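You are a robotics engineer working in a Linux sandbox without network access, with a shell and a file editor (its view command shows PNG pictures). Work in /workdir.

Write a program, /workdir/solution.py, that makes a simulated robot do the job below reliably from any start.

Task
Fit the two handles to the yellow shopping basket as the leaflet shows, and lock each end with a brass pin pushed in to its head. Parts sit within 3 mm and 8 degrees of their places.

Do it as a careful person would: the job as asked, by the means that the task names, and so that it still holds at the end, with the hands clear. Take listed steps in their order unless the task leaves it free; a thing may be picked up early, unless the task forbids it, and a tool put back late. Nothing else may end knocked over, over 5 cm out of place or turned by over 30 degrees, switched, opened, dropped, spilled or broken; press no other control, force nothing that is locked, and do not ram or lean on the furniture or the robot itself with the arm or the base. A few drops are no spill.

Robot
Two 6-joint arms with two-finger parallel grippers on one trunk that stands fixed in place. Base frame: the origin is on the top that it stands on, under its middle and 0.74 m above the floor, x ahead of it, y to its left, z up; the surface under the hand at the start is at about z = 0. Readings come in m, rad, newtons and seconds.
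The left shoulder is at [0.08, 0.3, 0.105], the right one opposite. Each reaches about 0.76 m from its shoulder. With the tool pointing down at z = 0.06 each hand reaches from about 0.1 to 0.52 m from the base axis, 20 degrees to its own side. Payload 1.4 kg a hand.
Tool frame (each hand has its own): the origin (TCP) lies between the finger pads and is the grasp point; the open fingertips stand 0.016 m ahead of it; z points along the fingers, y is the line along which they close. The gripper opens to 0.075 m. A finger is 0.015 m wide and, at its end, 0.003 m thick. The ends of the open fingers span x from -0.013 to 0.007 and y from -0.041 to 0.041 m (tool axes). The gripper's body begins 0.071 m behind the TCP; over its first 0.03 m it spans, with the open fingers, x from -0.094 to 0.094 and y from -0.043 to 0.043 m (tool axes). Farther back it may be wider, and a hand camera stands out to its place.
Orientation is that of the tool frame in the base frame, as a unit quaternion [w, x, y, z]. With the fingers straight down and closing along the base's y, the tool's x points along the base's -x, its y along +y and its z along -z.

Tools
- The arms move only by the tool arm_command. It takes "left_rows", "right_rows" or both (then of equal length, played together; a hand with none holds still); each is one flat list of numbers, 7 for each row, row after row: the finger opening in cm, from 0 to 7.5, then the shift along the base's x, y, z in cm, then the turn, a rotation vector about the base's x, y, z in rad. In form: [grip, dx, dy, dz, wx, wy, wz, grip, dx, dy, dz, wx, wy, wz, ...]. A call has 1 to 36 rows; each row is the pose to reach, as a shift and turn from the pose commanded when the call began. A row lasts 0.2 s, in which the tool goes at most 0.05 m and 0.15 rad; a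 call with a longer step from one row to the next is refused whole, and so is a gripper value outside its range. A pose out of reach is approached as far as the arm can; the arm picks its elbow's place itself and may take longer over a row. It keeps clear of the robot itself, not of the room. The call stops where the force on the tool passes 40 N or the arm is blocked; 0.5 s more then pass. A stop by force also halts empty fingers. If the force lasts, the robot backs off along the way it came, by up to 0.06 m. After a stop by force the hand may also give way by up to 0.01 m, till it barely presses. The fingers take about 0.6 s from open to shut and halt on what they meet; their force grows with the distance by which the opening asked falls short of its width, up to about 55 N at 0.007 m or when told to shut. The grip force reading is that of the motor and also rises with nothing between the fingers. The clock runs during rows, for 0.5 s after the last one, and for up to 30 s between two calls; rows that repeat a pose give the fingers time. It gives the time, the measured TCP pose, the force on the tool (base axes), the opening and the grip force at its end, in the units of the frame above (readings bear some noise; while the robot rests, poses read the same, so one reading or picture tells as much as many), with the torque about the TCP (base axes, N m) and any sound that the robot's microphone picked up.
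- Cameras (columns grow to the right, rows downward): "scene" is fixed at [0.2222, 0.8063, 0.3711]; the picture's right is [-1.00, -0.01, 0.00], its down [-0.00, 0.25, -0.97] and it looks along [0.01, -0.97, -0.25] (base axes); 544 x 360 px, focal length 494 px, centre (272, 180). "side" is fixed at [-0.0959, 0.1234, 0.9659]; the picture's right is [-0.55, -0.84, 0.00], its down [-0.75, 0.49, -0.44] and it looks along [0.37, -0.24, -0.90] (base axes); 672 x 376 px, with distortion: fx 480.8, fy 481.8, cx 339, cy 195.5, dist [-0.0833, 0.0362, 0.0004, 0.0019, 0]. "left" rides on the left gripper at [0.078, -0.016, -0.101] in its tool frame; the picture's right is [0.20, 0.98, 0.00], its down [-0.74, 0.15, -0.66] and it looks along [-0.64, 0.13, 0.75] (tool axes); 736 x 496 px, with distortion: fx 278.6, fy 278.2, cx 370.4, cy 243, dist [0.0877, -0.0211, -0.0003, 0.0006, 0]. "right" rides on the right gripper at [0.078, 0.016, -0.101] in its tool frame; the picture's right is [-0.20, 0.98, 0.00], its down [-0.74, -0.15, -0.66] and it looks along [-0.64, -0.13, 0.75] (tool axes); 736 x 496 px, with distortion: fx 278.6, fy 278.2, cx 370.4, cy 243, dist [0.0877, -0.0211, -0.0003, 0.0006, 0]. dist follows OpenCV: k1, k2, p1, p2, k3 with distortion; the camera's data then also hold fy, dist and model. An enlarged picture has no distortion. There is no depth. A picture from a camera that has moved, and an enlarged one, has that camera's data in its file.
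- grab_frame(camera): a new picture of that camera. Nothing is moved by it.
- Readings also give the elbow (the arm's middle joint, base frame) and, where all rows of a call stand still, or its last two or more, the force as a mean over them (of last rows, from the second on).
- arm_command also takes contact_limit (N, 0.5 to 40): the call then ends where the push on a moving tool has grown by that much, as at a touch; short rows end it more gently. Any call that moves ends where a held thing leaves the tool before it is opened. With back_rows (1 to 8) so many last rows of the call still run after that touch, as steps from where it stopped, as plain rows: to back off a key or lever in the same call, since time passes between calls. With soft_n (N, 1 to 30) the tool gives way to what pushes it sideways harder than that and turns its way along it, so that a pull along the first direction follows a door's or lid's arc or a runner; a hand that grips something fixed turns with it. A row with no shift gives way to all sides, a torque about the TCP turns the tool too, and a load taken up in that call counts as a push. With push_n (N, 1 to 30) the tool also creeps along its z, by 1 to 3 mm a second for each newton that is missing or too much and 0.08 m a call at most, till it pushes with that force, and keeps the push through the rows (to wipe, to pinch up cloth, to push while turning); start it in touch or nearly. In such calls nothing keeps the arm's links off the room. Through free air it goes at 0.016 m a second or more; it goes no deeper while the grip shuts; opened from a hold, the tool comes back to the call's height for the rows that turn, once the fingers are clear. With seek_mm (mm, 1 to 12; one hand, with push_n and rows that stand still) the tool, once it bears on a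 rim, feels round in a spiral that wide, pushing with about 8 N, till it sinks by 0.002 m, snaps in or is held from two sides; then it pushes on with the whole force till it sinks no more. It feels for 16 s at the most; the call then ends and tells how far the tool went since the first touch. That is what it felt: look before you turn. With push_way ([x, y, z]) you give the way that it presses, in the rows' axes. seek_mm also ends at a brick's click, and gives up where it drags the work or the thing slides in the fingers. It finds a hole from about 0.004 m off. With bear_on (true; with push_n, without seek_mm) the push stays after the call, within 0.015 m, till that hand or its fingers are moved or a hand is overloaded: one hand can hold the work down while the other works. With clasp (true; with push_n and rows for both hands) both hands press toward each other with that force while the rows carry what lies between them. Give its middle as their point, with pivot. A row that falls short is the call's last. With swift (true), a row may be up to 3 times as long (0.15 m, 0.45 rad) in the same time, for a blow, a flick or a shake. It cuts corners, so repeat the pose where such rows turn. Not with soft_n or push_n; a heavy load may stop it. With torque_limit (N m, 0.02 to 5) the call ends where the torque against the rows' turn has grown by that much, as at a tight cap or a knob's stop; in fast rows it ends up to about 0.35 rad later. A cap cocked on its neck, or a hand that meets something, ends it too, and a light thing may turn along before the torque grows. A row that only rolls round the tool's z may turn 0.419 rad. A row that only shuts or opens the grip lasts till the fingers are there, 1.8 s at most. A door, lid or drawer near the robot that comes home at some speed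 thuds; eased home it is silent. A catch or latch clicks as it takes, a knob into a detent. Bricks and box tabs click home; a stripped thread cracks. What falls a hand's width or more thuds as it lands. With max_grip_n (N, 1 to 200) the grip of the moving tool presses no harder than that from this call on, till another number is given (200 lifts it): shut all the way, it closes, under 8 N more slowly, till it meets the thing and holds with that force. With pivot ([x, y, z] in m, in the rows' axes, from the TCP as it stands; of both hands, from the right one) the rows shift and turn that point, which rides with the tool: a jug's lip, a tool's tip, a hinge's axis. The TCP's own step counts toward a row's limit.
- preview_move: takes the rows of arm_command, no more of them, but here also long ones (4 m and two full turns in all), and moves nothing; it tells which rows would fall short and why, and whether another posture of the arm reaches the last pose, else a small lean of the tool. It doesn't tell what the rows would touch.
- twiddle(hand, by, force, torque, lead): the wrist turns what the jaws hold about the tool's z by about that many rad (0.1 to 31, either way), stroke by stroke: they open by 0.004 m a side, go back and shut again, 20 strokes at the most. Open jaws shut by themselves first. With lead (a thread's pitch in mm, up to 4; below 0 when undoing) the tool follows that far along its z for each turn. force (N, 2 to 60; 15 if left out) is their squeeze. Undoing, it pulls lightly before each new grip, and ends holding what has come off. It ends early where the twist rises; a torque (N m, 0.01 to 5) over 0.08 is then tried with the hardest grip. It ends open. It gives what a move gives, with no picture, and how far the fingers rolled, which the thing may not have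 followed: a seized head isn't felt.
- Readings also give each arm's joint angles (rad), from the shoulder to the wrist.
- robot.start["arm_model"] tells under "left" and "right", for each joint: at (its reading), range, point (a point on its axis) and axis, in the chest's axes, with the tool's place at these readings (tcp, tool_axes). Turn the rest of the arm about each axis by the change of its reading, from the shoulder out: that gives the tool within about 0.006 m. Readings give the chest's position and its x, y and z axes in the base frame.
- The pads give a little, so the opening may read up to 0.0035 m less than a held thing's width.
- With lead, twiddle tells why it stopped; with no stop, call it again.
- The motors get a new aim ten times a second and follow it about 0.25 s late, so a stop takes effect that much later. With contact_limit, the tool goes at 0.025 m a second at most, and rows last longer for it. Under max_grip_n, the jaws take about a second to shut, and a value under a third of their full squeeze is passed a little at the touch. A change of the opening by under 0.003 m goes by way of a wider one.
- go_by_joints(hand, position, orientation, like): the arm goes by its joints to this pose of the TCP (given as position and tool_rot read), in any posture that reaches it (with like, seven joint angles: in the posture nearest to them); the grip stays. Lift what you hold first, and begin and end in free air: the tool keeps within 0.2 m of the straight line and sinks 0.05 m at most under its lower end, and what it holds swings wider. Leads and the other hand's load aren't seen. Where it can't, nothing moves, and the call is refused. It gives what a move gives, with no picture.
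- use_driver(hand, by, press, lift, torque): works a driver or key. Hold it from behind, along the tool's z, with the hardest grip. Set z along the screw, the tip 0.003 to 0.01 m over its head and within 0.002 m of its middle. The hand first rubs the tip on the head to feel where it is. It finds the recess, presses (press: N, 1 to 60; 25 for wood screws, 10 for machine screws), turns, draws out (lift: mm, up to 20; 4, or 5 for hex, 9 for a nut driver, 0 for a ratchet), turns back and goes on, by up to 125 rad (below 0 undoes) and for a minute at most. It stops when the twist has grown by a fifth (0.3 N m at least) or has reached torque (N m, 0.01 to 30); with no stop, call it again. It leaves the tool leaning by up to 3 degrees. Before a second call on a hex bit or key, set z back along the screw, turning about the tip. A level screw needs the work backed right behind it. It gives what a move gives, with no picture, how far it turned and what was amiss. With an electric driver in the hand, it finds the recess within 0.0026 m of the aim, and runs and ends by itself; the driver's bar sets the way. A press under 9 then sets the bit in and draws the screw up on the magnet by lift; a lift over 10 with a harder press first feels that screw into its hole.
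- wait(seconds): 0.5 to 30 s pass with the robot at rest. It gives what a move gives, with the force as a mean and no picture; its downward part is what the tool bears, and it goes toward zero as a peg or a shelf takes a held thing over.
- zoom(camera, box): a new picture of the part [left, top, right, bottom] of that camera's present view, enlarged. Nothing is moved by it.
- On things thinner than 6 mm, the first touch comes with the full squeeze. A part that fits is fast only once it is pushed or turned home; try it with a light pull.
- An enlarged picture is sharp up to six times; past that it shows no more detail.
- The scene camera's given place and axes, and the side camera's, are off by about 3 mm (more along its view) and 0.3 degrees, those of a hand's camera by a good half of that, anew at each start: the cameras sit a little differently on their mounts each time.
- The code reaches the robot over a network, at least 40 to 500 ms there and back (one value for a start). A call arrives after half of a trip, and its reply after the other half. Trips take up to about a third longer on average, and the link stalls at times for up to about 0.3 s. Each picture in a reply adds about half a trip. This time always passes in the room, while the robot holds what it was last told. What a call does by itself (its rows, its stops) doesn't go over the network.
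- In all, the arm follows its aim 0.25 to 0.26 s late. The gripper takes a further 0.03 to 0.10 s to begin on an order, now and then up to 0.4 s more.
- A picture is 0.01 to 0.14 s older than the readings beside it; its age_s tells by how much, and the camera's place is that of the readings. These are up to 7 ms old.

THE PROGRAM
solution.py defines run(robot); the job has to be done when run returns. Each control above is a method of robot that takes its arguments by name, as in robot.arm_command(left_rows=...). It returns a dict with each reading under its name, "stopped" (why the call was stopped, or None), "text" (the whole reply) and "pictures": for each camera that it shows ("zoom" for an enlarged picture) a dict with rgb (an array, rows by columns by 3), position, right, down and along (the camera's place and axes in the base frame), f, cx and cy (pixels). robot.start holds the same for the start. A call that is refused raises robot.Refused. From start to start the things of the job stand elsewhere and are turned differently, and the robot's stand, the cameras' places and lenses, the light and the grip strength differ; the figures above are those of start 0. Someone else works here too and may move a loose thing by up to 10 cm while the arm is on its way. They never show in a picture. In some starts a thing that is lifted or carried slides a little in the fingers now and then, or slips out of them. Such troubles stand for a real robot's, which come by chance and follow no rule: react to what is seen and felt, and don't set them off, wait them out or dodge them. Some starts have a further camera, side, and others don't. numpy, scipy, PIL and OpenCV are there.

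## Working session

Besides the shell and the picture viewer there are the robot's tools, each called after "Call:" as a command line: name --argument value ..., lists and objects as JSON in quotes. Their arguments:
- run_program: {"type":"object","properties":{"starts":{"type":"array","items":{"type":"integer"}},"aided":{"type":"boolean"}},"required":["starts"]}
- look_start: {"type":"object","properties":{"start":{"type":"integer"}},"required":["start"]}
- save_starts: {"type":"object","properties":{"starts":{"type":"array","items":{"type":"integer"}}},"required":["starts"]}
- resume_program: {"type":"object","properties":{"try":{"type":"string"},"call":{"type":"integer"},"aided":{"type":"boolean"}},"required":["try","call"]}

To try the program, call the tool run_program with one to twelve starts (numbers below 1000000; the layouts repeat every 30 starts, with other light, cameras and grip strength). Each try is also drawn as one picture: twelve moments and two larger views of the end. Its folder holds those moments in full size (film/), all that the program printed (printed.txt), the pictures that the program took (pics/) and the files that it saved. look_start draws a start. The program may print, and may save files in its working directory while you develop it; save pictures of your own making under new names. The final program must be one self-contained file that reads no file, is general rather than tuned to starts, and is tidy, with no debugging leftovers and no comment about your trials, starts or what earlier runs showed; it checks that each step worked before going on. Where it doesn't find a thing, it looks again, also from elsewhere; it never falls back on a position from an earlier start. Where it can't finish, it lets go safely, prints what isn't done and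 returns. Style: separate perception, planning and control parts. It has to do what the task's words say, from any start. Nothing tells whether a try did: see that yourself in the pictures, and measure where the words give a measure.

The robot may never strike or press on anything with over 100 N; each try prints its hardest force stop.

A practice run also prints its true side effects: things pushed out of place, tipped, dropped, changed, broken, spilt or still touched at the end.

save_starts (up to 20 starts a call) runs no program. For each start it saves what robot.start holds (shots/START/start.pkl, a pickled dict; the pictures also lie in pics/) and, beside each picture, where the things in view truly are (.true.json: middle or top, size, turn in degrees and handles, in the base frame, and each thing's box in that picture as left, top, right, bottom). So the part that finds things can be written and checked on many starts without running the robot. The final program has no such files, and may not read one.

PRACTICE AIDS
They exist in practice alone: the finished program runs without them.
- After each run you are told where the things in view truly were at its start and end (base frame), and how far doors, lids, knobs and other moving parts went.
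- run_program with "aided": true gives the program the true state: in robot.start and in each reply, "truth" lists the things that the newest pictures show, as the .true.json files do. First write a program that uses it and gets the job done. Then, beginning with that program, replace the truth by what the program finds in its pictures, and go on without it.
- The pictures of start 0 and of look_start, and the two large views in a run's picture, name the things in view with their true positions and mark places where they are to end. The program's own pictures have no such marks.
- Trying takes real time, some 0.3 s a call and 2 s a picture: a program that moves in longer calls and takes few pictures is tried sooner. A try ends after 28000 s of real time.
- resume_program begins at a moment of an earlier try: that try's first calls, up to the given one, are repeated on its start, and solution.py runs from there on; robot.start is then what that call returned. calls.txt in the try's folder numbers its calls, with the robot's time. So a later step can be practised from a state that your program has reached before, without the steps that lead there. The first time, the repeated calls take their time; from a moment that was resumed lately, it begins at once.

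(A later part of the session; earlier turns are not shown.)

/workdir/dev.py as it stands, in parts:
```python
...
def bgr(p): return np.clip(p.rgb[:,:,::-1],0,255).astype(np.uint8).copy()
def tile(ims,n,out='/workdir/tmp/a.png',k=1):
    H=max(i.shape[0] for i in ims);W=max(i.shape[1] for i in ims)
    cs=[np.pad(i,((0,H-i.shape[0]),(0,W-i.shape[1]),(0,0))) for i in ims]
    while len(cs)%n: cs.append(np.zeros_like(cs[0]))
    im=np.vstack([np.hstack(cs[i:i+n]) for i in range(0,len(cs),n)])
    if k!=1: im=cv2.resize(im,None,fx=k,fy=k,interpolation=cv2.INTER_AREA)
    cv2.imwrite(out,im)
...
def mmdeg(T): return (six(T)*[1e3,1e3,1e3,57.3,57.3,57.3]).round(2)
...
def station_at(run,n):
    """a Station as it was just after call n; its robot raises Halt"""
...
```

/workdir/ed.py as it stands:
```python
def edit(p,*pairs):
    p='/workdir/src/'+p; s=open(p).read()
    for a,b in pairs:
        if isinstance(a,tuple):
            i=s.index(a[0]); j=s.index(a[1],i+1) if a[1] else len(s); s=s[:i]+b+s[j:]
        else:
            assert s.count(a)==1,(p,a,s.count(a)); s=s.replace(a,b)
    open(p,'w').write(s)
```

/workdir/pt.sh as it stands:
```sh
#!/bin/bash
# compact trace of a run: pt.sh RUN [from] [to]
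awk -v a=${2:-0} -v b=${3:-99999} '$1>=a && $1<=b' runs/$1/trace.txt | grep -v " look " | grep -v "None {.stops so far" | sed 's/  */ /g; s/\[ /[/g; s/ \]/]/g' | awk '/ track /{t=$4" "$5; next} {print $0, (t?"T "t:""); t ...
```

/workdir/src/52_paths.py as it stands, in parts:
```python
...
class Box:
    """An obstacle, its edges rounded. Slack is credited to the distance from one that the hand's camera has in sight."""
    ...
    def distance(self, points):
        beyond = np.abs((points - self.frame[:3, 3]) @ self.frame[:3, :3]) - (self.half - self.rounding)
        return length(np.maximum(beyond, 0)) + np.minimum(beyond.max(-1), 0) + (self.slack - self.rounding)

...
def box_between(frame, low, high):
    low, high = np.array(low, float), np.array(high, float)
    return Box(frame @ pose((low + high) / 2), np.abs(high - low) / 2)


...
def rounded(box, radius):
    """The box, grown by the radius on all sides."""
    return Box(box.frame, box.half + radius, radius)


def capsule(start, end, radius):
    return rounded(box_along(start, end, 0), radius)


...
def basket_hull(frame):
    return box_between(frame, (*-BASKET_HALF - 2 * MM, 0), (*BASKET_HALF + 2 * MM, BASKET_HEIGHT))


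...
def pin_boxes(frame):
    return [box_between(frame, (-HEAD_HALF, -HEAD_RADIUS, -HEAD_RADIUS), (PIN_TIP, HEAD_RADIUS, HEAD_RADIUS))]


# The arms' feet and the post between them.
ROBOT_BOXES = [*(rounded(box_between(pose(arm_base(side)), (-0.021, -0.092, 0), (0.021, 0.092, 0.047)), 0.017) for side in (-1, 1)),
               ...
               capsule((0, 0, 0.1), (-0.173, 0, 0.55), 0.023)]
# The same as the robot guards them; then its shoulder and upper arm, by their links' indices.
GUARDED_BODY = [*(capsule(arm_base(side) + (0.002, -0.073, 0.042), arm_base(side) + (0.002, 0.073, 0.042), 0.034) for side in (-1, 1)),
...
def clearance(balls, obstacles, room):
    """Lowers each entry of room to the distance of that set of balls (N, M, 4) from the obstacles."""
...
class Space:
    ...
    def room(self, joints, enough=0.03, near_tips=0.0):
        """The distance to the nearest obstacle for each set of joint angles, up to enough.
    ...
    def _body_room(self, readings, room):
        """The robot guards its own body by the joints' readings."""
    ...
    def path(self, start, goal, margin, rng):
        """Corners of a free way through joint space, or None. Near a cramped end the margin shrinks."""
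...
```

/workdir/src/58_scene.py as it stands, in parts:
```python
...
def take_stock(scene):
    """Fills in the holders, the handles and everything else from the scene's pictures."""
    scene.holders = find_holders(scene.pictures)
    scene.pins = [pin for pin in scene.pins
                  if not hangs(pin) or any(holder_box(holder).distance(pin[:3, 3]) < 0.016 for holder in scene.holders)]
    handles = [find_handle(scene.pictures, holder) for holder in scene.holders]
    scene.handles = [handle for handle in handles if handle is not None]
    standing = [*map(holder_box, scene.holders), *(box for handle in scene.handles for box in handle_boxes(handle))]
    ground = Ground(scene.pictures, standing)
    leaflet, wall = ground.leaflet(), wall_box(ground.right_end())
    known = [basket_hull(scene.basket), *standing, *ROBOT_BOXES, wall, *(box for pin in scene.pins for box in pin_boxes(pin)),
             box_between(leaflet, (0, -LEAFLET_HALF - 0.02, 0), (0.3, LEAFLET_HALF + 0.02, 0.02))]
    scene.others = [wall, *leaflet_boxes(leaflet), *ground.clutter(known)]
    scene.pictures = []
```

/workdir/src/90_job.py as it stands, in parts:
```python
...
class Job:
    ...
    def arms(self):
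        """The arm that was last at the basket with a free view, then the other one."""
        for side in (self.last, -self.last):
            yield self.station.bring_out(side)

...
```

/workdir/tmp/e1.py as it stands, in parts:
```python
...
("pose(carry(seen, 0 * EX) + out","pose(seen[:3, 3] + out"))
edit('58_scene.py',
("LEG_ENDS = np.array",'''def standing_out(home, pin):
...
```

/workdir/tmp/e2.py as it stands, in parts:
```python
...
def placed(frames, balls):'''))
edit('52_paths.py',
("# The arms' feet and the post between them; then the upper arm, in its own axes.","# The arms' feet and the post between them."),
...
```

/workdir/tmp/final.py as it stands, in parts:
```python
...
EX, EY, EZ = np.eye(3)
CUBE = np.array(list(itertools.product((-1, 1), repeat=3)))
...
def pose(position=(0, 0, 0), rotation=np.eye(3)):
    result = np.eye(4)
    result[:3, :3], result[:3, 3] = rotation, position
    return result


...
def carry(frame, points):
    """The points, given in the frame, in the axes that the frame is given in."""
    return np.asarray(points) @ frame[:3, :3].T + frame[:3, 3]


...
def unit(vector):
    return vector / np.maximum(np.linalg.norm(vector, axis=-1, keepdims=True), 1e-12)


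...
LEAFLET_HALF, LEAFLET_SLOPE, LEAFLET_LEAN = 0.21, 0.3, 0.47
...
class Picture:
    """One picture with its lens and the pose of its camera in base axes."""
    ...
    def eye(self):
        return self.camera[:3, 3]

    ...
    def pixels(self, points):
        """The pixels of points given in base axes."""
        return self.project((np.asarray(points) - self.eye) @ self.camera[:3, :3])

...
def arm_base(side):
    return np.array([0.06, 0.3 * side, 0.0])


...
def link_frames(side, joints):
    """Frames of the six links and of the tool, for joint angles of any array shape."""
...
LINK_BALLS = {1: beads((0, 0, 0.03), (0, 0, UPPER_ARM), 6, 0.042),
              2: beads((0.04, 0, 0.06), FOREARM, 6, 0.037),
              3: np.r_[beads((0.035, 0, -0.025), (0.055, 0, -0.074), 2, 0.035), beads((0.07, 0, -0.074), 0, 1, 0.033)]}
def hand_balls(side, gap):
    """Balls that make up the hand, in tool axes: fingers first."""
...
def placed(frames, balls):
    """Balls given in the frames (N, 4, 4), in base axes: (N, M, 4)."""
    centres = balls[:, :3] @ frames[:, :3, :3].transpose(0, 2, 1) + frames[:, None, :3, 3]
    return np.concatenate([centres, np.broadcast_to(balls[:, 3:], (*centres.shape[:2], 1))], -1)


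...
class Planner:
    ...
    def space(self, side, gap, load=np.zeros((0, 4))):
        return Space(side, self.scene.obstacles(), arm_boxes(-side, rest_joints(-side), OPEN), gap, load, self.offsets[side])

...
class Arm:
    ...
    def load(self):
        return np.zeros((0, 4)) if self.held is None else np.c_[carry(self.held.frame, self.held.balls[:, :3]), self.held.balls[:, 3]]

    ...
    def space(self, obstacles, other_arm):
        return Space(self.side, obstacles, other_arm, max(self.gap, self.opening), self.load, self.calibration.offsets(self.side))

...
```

View /workdir/runs/032_start70/film.png

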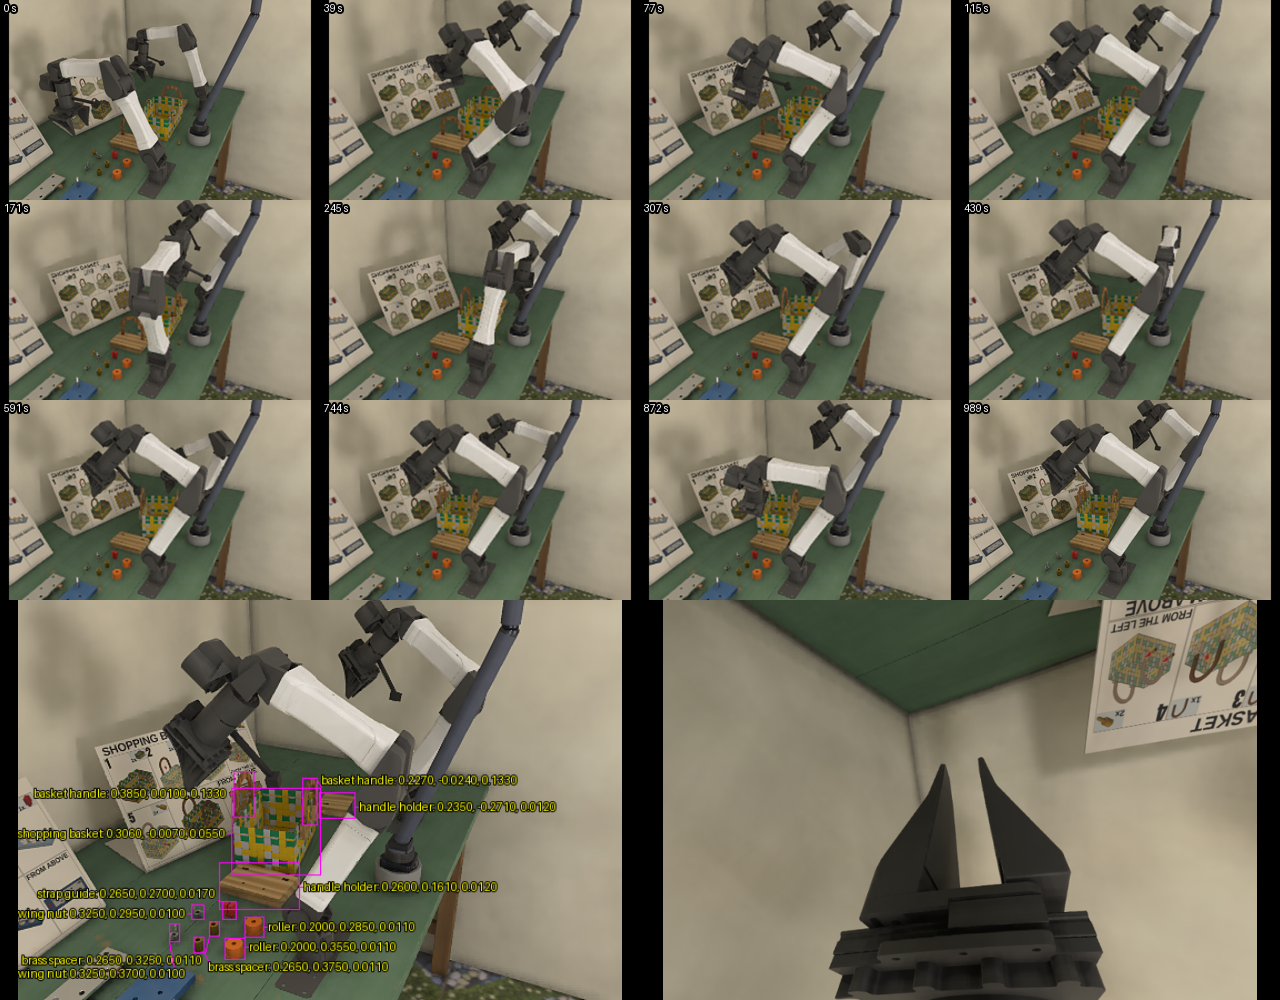

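```bash
cd /workdir; cat > tmp/p2.py <<'E'
import sys; sys.path.insert(0,'/workdir')
from dev import *
def why(sp,j):
    fr=link_frames(sp.side,j[None]); hand=placed(fr[-1],np.r_[hand_balls(sp.side,sp.gap),sp.load])
    links=np.concatenate([placed(fr[i],b) for i,b in LINK_BALLS.items()],1)[:,2:]
    o=[(clearance(B,[x],np.full(1,.05))[0],n,k,i) for n,B in(('hand',hand),('links',links)) for k,X in(('obs',sp.obstacles),('other',sp.other_arm)) for i,x in enumerate(X)]
    o.append((sp._body_room((j-sp.offsets)[None],np.full(1,.05))[0],'body','',0))
    return min(o)
if __name__=='__main__':
    S=station_at('runs/032_start70',244); a=S.arms[-1]; sp=S.space(a)
    print([(mmdeg(b.frame).round(),(b.half*1e3).round()) for b in S.scene.others])
    print('left',np.degrees(S.arms[1].joints).round())
    g=np.radians([38,41,65,53,24,29])
    for j in np.linspace(a.joints,g,12): print(sp.room(j).round(4),why(sp,j))
E
python tmp/p2.py
```

```text
[(array([ 299., -767.,  400.,    0.,    0.,    0.]), array([600., 150., 400.])), (array([566.,   1., 111.,   4.,  27., -16.]), array([ 50., 210., 150.])), (array([602., -10.,  90.,   0.,   0., -16.]), array([ 50., 210.,  90.])), (array([ 37.,  57., 148.,   0.,   0.,  90.]), array([ 12.,  10., 148.])), (array([ 112., -357.,  100.,    0.,    0.,    0.]), array([ 12.,  42., 100.])), (array([189., 365.,  22.,   0.,   0.,  90.]), array([28., 26., 22.])), (array([191., 294.,  24.,   0.,   0.,  64.]), array([27., 27., 24.])), (array([244., 536., 148.,   0.,   0.,  83.]), array([110.,  60., 148.])), (array([259., 285.,  22.,   0.,   0.,  90.]), array([20., 20., 22.])), (array([257., 338.,  16.,   0.,   0.,  72.]), array([21., 16., 16.])), (array([255., 389.,  16.,   0.,   0.,  76.]), array([21., 15., 16.])), (array([318., 308.,  12.,   0.,   0.,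  76.]), array([13., 21., 12.])), (array([317., 391.,  12.,   0.,   0.,  90.]), array([22., 14., 12.])), (array([360., 560.,  32.,   0.,   0.,   4.]), array([45., 84., 32.])), (array([415., 449.,  12.,   0.,   0.,  72.]), array([12., 14., 12.])), (array([541., 502., 148.,   0.,   0.,   0.]), array([ 58., 140., 148.])), (array([ 542., -244.,   12.,    0.,    0.,   76.]), array([12., 20., 12.]))]
left [  9. -28.  88.  75.  -0.  -0.]
0.0231 (np.float64(0.023119421098934327), 'links', 'obs', 4)
0.0139 (np.float64(0.013920262042203542), 'links', 'obs', 4)
0.0052 (np.float64(0.005184605518077791), 'links', 'obs', 4)
-0.0024 (np.float64(-0.0023809216760446728), 'links', 'obs', 4)
-0.0076 (np.float64(-0.007568007174001405), 'links', 'obs', 4)
-0.0088 (np.float64(-0.008847183435422526), 'links', 'obs', 4)
-0.0066 (np.float64(-0.006608312420322587), 'links', 'obs', 4)
-0.003 (np.float64(-0.0030090103867819254), 'hand', 'obs', 1)
0.0033 (np.float64(0.0032686889015440534), 'hand', 'obs', 1)
0.0133 (np.float64(0.013303242637485231), 'links', 'obs', 4)
0.0227 (np.float64(0.022708404059391313), 'hand', 'obs', 1)
0.03 (np.float64(0.035403428842138956), 'hand', 'obs', 1)
```

```bash
cd /workdir; cat src/36_table.py; cat > tmp/ph.py <<'E'
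import sys; sys.path.insert(0,'/workdir')
from dev import *
for run in sorted(glob.glob('runs/032_*')+glob.glob('runs/029_*')):
    L=pickle.load(open(run+'/dump.pkl','rb')); T={}
    for e in L:
        for x in e['truth'] or []:
            if x['name'] not in('shopping basket','basket handle','brass pin','handle holder','leaflet'): T[(x['name'],round(x['centre'][0],2),round(x['centre'][1],2))]=np.array(x['centre'])
    for k in pickle.load(open(run+'/scenes.pkl','rb')):
        o=[]
        for f,h in k['scene']['others'][3:]:
            b=Box(f,h)
            if min(b.distance(c) for c in T.values())>.025 and f[0,3]<.48 and abs(f[1,3])<.48: o.append('(%.0f %.0f|%.0f %.0f h%.0f)'%(*f[:2,3]*1e3,*h[:2]*1e3,h[2]*2e3))
        print(run[5:],k['n'],*o)
E
python tmp/ph.py
```

```text
# =============================================================================
# Perception: what stands on the table
# =============================================================================

CELL = 4 * MM
ON_TABLE = np.array([0.02, 0.02, 0.003, 0.01, 0.01, 0.2])
PIN_REACHES = MM * np.array([6, 4, 3, 2, 1, 0.6])
HANGING_Z, TIP_DOWN = HOLDER_SIZE[2] + HEAD_HALF, turn(np.pi / 2 * EY)


def table_grid(step, height=0.0):
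    xs, ys = np.meshgrid(np.arange(-0.02, 0.66, step), np.arange(-0.76, 0.64, step), indexing="ij")
    return np.stack([xs, ys, np.full(xs.shape, height)], -1)


def in_work_area(points):
    x, y = points[..., 0], points[..., 1]
    return (x > 0.02) & (x < 0.56) & (np.hypot(x - 0.06, np.abs(y) - 0.22) < 0.5) & (np.abs(y) < 0.55)


def votes(pictures, points, colour):
    """For each point: how many pictures show it, and how many of them in that colour."""
    seen, agreeing = np.zeros((2, *points.shape[:-1]), np.float32)
    for picture in pictures:
        shown = picture.sees(points)
        seen += shown
        agreeing[shown] += colour(picture.colours(points[shown]))
    return seen, agreeing


def best_matches(evidence, pattern, reach, yaws, count):
    """The places, and their scores up to 1, where a map of the table agrees best with a pattern that may be turned."""
    steps = CELL * np.arange(-int(reach / CELL), int(reach / CELL) + 1)
    around = np.stack([*np.meshgrid(steps, steps, indexing="ij"), np.zeros((len(steps), len(steps)))], -1)
    scores = []
    for yaw in yaws:
        weights = pattern(*np.moveaxis(around @ turn(yaw * EZ), -1, 0)[:2]).astype(np.float32)
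        weights /= np.where(weights > 0, 2 * (weights > 0).sum(), 2 * (weights < 0).sum())
        scores.append(cv2.filter2D(evidence.astype(np.float32), -1, weights, borderType=cv2.BORDER_CONSTANT))
    cells = table_grid(CELL)
    best, choice = np.max(scores, 0) * in_work_area(cells), np.argmax(scores, 0)
    for _ in range(count):
        index = np.unravel_index(best.argmax(), best.shape)
        yield upright(*cells[index][:2], yaws[choice[index]]), best[index]
        best = best * (length(cells - cells[index]) > reach)


def holder_pattern(x, y):
    beyond = np.maximum(np.abs(x) - HOLDER_SIZE[0] / 2, np.abs(y) - HOLDER_SIZE[1] / 2)
    return 1.0 * ((beyond < 0) & (beyond > -0.02)) - ((beyond > 0) & (beyond < 0.02))


def leaflet_pattern(x, y):
    inside = (x > 0) & (np.abs(y) < LEAFLET_HALF)
    return 1.0 * (inside & (x < 0.024)) - (~inside & (np.abs(x) < 0.024) & (np.abs(y) < LEAFLET_HALF + 0.04))


def find_holders(pictures):
    seen, wood = votes(pictures, table_grid(CELL, HOLDER_SIZE[2]), wood_colour)
    evidence = (2 * wood - seen) / (seen + 0.3)
    return [fit_holder(pictures, frame).frame
            for frame, score in best_matches(evidence, holder_pattern, 0.11, np.radians(np.arange(-90, 90, 4)), 2) if score > 0.3]


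def fit_holder(pictures, guess):
    fit = fit_outline(HOLDER, pictures, guess, ON_TABLE, MM * np.array([10, 6, 4, 2.5]))
    return replace(fit, frame=upright(*fit.frame[:2, 3], yaw_of(fit.frame)))


def stored(holder):
    """The two places in a holder where its handle may stand."""
    return [holder @ pose((0, side * HOLDER_OFFSET, STORED_Z)) for side in (-1, 1)]


def find_handle(pictures, holder):
    """The handle that stands in the holder, or None."""
    angles = np.linspace(0, np.pi, 25)
    arch = np.c_[SOCKET_X * np.cos(angles), 0 * angles, ARCH_Z + SOCKET_X * np.sin(angles)]
    counts = [np.sum(votes(pictures, carry(place, arch), handle_colour), 1) for place in stored(holder)]
    shares = [agreeing / (seen + 10) for seen, agreeing in counts]
    return stored(holder)[int(np.argmax(shares))] if max(shares) > 0.2 else None


class Ground:
    """What the pictures tell of each cell of the table top: bare, taken by something, or neither."""

    def __init__(self, pictures, hiding):
        self.pictures, self.cells = pictures, table_grid(CELL, 6 * MM)
        seen, table = votes([picture.among(hiding) for picture in pictures], self.cells, table_colour)
        self.bare = (table > 0.5) & (table > 0.5 * seen)
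        self.taken = (seen > 0) & ~self.bare

    def leaflet(self):
        evidence = (1.0 * self.taken - self.bare) * (np.abs(self.cells[..., 1]) < 0.42)
        return next(best_matches(evidence, leaflet_pattern, 0.26, np.radians(np.arange(-24, 25, 2)), 1))[0]

    def right_end(self):
        """How far the table is seen to reach to the right."""
        rows = (self.cells[:, 0, 0] > 0.15) & (self.cells[:, 0, 0] < 0.5)
        return self.cells[0, np.argmax(self.bare[rows].mean(0) > 0.5), 1]

    def clutter(self, known):
        """Boxes around whatever stands on the table apart from the known boxes; close to those, only what reaches in."""
        taken = self.taken & (self.cells[..., 0] > 0.03) & (self.cells[..., 0] < 0.6)
        apart = np.zeros(taken.shape)
        apart[taken] = np.min([box.distance(self.cells[taken]) for box in known], 0)
        cores = cv2.morphologyEx((apart > 0.012).astype(np.uint8), cv2.MORPH_OPEN, np.ones((2, 2), np.uint8), borderValue=0)
        count, labels = cv2.connectedComponents(cores)
        cores = [(labels == label).astype(np.uint8) for label in range(1, count) if np.sum(labels == label) > 5]
        return [self._box_on(self.cells[cv2.dilate(core, np.ones((5, 5), np.uint8)) * apart > 5 * MM]) for core in cores]

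    def _box_on(self, patch):
        """A box on the cells, as high as no picture shows the table through it."""
        levels = np.arange(0.024, 0.3, 0.004)
        columns = patch[::len(patch) // 150 + 1, None] * (1, 1, 0) + levels[:, None] * EZ
        empty = votes(self.pictures, columns, table_colour)[1] > 0.5
        empty[:, -1] = True
        (x, y), size, degrees = cv2.minAreaRect(patch[:, :2].astype(np.float32))
        height = np.percentile(levels[empty.argmax(1)], 95)
        return Box(upright(x, y, np.radians(degrees), height / 2), np.r_[np.add(size, 3 * CELL), height] / 2)


def brass_spots(picture, whole):
    """Places on the table that show a patch of brass colour of about a pin's size, with at least that share of its edge."""
    brass = ((deep_brass_colour(picture.rgb) > 0.5) & (picture.free > 0)).astype(np.uint8)
    _, _, stats, middles = cv2.connectedComponentsWithStats(cv2.morphologyEx(brass, cv2.MORPH_CLOSE, np.ones((5, 5))))
    places = picture.on_level(middles, HEAD_RADIUS)
    areas = stats[:, cv2.CC_STAT_AREA] * ((places - picture.eye) @ picture.camera[:3, 2] / picture.focal[0]) ** 2
    places = places[(areas > 25 * MM ** 2) & (areas < 700 * MM ** 2) & in_work_area(places)]
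    ring = np.array([(np.cos(angle), np.sin(angle), 0) for angle in np.arange(0, 6.28, 0.2)])
    return [place for place in places if picture.sees(place + 0.014 * ring).mean() >= whole
            and table_colour(picture.colours(place + 0.024 * ring)).mean() > 0.3 * whole]


def brass_patch(picture, place):
    """The pixels of the brass patch that an enlarged picture shows nearest to the place."""
    brass = ((deep_brass_colour(cv2.GaussianBlur(picture.rgb, (0, 0), 1.5)) > 0.5) & (picture.free > 0)).astype(np.uint8)
    scale = picture.focal[0] / length(place - picture.eye)
    _, labels, stats, middles = cv2.connectedComponentsWithStats(cv2.dilate(brass, np.ones((int(3 * MM * scale) | 1,) * 2)))
    misses = np.where(stats[:, cv2.CC_STAT_AREA] > (8 * MM * scale) ** 2, length(middles - picture.pixels(place)), np.inf)
    misses[0] = 0.025 * scale
    return np.argwhere((labels == misses.argmin()) & (brass > 0))[:, ::-1]


def fit_lying_pin(picture, patch, expected=()):
    """The best fit of a lying pin to the patch. One with an expected yaw is preferred."""
    points = picture.on_level(patch, HEAD_RADIUS)
    middle = points.mean(0)
    along = np.linalg.svd(points - middle, full_matrices=False)[2][0]
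    yaws = np.arctan2(along[1], along[0]) + np.array([0, np.pi, 0.5, -0.5, np.pi + 0.5, np.pi - 0.5])
    spread = np.array([0.01, 0.01, 0.002, 0.001, 0.01, 0.5])
    fits = [fit_outline(PIN, [picture], upright(*middle[:2], yaw, HEAD_RADIUS) @ pose(-3 * MM * EX), spread, PIN_REACHES)
            for yaw in (*yaws, *expected)]
    return max(fits, key=lambda fit: fit.edges * (1 + 0.15 * any(abs(wrap(yaw_of(fit.frame) - yaw)) < 0.2 for yaw in expected)))


def fit_hanging_pin(picture, patch):
    """The fit to the patch of a pin that hangs by its head on a holder's edge."""
    guess = pose(picture.on_level(patch, HANGING_Z).mean(0), TIP_DOWN)
    return fit_outline(HEAD, [picture], guess, np.array([0.002, 0.01, 0.01, 0.001, 0.05, 0.05]), PIN_REACHES)


def fit_any_pin(picture, patch):
    fit = fit_lying_pin(picture, patch)
    return fit if fit.likeness > 0.85 else max(fit, fit_hanging_pin(picture, patch), key=lambda fit: fit.likeness)


def is_pin(fit):
    return fit.likeness > 0.55 and fit.edges >= (25 if hangs(fit.frame) else 45)


def hangs(pin):
    return pin[2, 0] < -0.7


def squared(pin):
    """The pin, exactly level or upright."""
    return pose(pin[:3, 3], TIP_DOWN if hangs(pin) else turn(yaw_of(pin) * EZ))


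def at_rest(pin):
    """The pin, exactly level or upright and at its proper height."""
    return shifted(squared(pin), ((HANGING_Z if hangs(pin) else HEAD_RADIUS) - pin[2, 3]) * EZ)
029_start30 63 (424 372|10 10 h24)
029_start33 61
029_start33 222 (232 476|10 10 h24)
029_start33 308 (232 476|10 10 h158) (438 476|10 8 h24)
029_start33 503
029_start33 806 (234 476|10 8 h24) (380 -50|12 14 h24)
029_start33 852 (236 476|10 10 h296)
029_start35 55
029_start35 277
029_start36 59
029_start36 426
029_start40 56 (118 -352|38 8 h192) (118 -260|18 8 h160) (422 454|12 12 h24)
029_start40 454 (118 -352|38 8 h157) (240 438|12 10 h24) (418 456|14 16 h24)
029_start41 59 (244 432|10 10 h24) (422 444|14 16 h24) (450 436|10 8 h24)
029_start41 532 (40 432|10 10 h27) (242 432|10 8 h24) (422 442|12 16 h24) (448 432|10 10 h24)
029_start41 832 (38 432|10 8 h24) (242 434|12 8 h24) (422 444|14 16 h24) (450 436|10 8 h24)
029_start41 916 (244 432|10 10 h24) (424 442|12 14 h24)
029_start42 62 (442 430|8 12 h24)
029_start42 424 (40 -56|10 10 h24) (258 428|10 8 h24) (436 438|12 14 h24)
029_start42 528 (52 432|10 10 h24) (436 434|12 14 h24)
029_start42 571 (258 428|10 8 h24) (440 436|14 14 h24)
029_start42 613 (258 428|10 8 h24) (438 434|12 12 h24)
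029_start42 653 (52 432|10 10 h24) (258 428|10 8 h24) (436 434|12 14 h24)
029_start44 69
029_start44 226
029_start47 61 (38 438|12 8 h24) (56 430|8 10 h24) (262 420|10 8 h24) (442 428|14 12 h24)
029_start47 359 (40 64|10 10 h24) (38 438|12 8 h28) (60 430|8 10 h27) (264 420|10 10 h24) (444 428|14 14 h24)
029_start48 60
029_start48 441
029_start48 487
029_start48 535 (196 478|12 10 h24) (402 476|10 8 h24)
029_start48 585 (194 478|12 8 h77)
029_start48 637 (402 476|10 8 h24)
029_start49 64
029_start51 62 (130 360|18 8 h24) (272 468|10 10 h24)
029_start51 287 (64 472|10 10 h24) (272 468|10 10 h24) (452 470|12 14 h24)
029_start51 351 (66 476|10 8 h24) (270 468|10 8 h24) (452 466|12 10 h24)
029_start51 503 (49 -52|29 18 h24) (68 476|10 10 h24) (118 376|18 8 h64) (274 464|10 8 h24) (456 466|12 14 h24)
029_start51 687 (64 478|8 10 h24) (272 466|8 10 h24) (452 466|12 14 h24)
029_start51 750 (118 378|20 8 h84) (454 466|12 12 h24)
032_start63 62
032_start70 60 (40 58|12 10 h296) (114 -356|12 42 h201) (418 449|12 14 h24)
032_start70 302 (112 -356|42 10 h188) (236 434|14 12 h24) (414 448|14 16 h24)
032_start70 380 (114 -352|46 12 h216) (236 430|12 10 h24) (416 446|12 14 h24)
032_start70 464 (114 -352|46 12 h160) (416 450|12 14 h24)
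032_start70 575 (112 -356|42 10 h151) (234 432|10 12 h24) (412 450|16 13 h24)
032_start70 655 (112 -352|46 10 h196) (234 440|18 12 h248) (412 450|12 14 h24)
032_start71 59 (420 440|14 14 h24)
032_start71 308 (418 439|14 13 h24)
032_start71 540 (418 438|12 12 h24)
032_start71 587 (418 440|13 13 h24)
032_start71 640 (416 438|12 14 h24)
032_start71 680 (416 438|12 14 h24)
032_start72 63 (231 442|22 18 h119) (436 430|12 14 h24)
032_start74 59 (36 476|10 10 h24)
032_start77 64 (40 432|14 14 h24) (54 424|10 12 h24) (260 418|12 10 h24) (442 422|16 12 h24)
032_start78 59
032_start79 61 (34 472|10 8 h24) (237 477|10 12 h24)
032_start79 395
032_start79 565
032_start79 612
032_start79 652
032_start79 701
032_start80 60 (112 -354|48 10 h219)
032_start80 380 (112 -354|48 10 h176)
032_start81 58 (126 354|16 8 h24) (270 464|10 8 h24) (447 463|10 14 h24)
032_start81 221 (112 378|20 10 h52) (274 472|16 18 h241) (448 466|12 14 h24)
032_start82 60 (42 434|16 16 h24) (126 366|12 8 h55) (440 426|12 14 h24)
032_start83 65 (413 447|12 17 h24)
032_start83 546 (234 436|10 13 h24) (412 450|12 14 h25)
032_start83 603 (236 440|18 14 h106) (415 448|14 16 h24)
```

```bash
cd /workdir; cat > tmp/e.py <<'E'
import sys; sys.path.insert(0,'/workdir')
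from ed import edit
edit('36_table.py',
('''        """A box on the cells, as high as no picture shows the table through it."""''','''        """A box on the cells, as high as no picture shows the table through it; a narrow thing is not tall."""'''),
("height = np.percentile(levels[empty.argmax(1)], 95)","height = min(np.percentile(levels[empty.argmax(1)], 95), levels[0] + 3 * min(size))"))
edit('58_scene.py',
("""    known = [basket_hull(scene.basket), *standing, *ROBOT_BOXES, wall, *(box for pin in scene.pins for box in pin_boxes(pin)),
             box_between(leaflet, (0, -LEAFLET_HALF - 0.02, 0), (0.3, LEAFLET_HALF + 0.02, 0.02))]
""","""    known = [basket_hull(scene.basket), *standing, wall, *(box for pin in scene.pins for box in pin_boxes(pin)),
             *(rounded(box, 0.018) for box in ROBOT_BOXES),
             box_between(leaflet, (0, -LEAFLET_HALF - 0.02, 0), (0.3, LEAFLET_HALF + 0.02, 0.02))]
"""))
edit('52_paths.py',
(("# The arms' feet and the post","# The same as the robot"),'''# The arms' columns and the post between them; then the same with the arms' feet.
POSTS = [*(capsule(arm_base(side), arm_base(side) + 0.105 * EZ, 0.038) for side in (-1, 1)),
         rounded(box_between(np.eye(4), (-0.014, -0.014, -0.02), (0.014, 0.014, 0.015)), 0.034), capsule((0, 0, 0), (0, 0, 0.082), 0.037),
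         capsule((0, 0, 0.1), (-0.173, 0, 0.55), 0.023)]
ROBOT_BOXES = POSTS + [rounded(box_between(pose(arm_base(side)), (-0.021, -0.092, 0), (0.021, 0.092, 0.047)), 0.017) for side in (-1, 1)]
'''))
E
python tmp/e.py; grep -n "ROBOT_BOXES" src/*.py; W=150 ./pt.sh 032_start83 470 556 | grep -v "^[0-9]* \(look\|spot 0.[0-5]\|no basket\)"; cat > tmp/post.py <<'E'
import sys; sys.path.insert(0,'/workdir')
from dev import *
ims=[]
for s in(0,3):
  D=pickle.load(open(f'shots/{s}/start.pkl','rb'))
  for c in('scene','side'):
    if c not in D['pictures']: continue
    P=Picture(D['pictures'][c]); k=3; im=cv2.resize(bgr(P),None,fx=k,fy=k,interpolation=cv2.INTER_CUBIC)
    g=np.array(list(itertools.product(*[np.linspace(-1,1,9)]*3))); g=unit(g[np.abs(g).max(1)==1])
    for b in POSTS:
        pts=carry(b.frame,((CUBE*(b.half-b.rounding))[:,None]+b.rounding*g).reshape(-1,3)); pts[:,2]=np.maximum(pts[:,2],0)
        uv=((P.pixels(pts)+.5)*k).astype(np.int32); cv2.polylines(im,[cv2.convexHull(uv)],True,(0,0,255),1)
    u,v=(P.pixels(np.array([.02,0,.07]))*k).astype(int); im=np.pad(im,((400,400),(400,400),(0,0)))
    ims.append(im[v+100:v+700,u+100:u+700])
tile(ims[:2],2)
E
python tmp/post.py
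```

```text
src/52_paths.py:105:ROBOT_BOXES = POSTS + [rounded(box_between(pose(arm_base(side)), (-0.021, -0.092, 0), (0.021, 0.092, 0.047)), 0.017) for side in (-1, 1)]
src/52_paths.py:183:        room = clearance(balls[:, len(hand):], ROBOT_BOXES + self.barred, room)
src/52_paths.py:190:        room = clearance(np.concatenate([placed(frames[index], LINK_BALLS[index]) for index in (2, 3)], 1), ROBOT_BOXES, room)
src/52_paths.py:196:        return clearance(balls, self.obstacles + self.other_arm + ROBOT_BOXES, np.full(len(balls), PLENTY)).min()
src/56_views.py:85:    hidden = [box.hides(eyes, ground) for box in [*scene.obstacles(), basket_hull(scene.basket), *ROBOT_BOXES, *boxes]]
src/58_scene.py:80:        return np.min([box.distance(points) for box in [*self.obstacles(), *ROBOT_BOXES, basket_hull(self.basket)]], 0)
src/58_scene.py:94:             *(rounded(box, 0.018) for box in ROBOT_BOXES),
src/75_lookout.py:233:        cells = cells[in_work_area(cells) & np.all([box.distance(cells) > 0.005 for box in ROBOT_BOXES], 0)]
471 advance 0.4 [-2.1 1. -0.1 0. 0.2 -1.] gave 1.7 [0.8 -1.5 0.2] [((-51, -90, 88), 96), ((-49, 91, 92), 96), ((49, -92, 88), 97)] 
476 head 1.00 51 [-2.8 0.6 -0.7 0. -3.9 -0.9] eye [-0.0314 -0.0591 0.1551] [((-50, -91, 89), 94), ((-49, 91, 89), 95), ((50, -91, 89), 95)] 
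476 STEP 1.0 room 0.015 [-12.4 0. 13.5 180. -0. 0.] penalty 0.0 0.007 
480 line up [-1.4 1.1 -0.4] [((-50, -91, 89), 94), ((-49, 91, 89), 95), ((50, -91, 89), 95)] 
482 line up [-0. 0.1 0.7] [((-50, -91, 89), 94), ((-49, 91, 89), 95), ((50, -91, 89), 95)] 
487 advance 0.3 [-2.6 0.6 1.2 -0.2 0.6 -0.2] gave 1.5 [0.6 -1. 1.4] [((-50, -91, 89), 94), ((-51, 89, 89), 93), ((49, -91, 89), 95)] 
489 advance 0.1 [-1.8 1. 0.6 -0.1 0.7 -0.5] gave 1.7 [2.7 -1.6 0.3] [((-50, -91, 89), 95), ((-51, 88, 89), 93), ((49, -90, 89), 95)] 
493 head 0.90 61 [-0.9 0.8 -0.5 0. -1.4 -2.] eye [-0.0136 -0.0636 0.1483] [((-50, -91, 89), 95), ((-51, 88, 89), 93), ((49, -90, 89), 95)] 
493 TROUBLE no way to go on was found 
499 spot 1.00 100 [184.1 222.6 4.6 -0. 0.1 0.7] 
516 spot 0.63 66 [182.8 219.4 5.9 -0. 0.1 0.3] 
546 STEP insert_pin 1.0 room 0.0031 [-8. 2.4 13.9 -3.3 151.5 -13.3] penalty 0.0066 0.003 
549 pin 0.95 95 [181.5 221.2 4.9 -0. 0.3 0.4] 
552 pin 0.93 92 [182.6 222.2 3.6 -0.1 0.3 0.] 
553 TROUBLE something is in the left hand's way 
```

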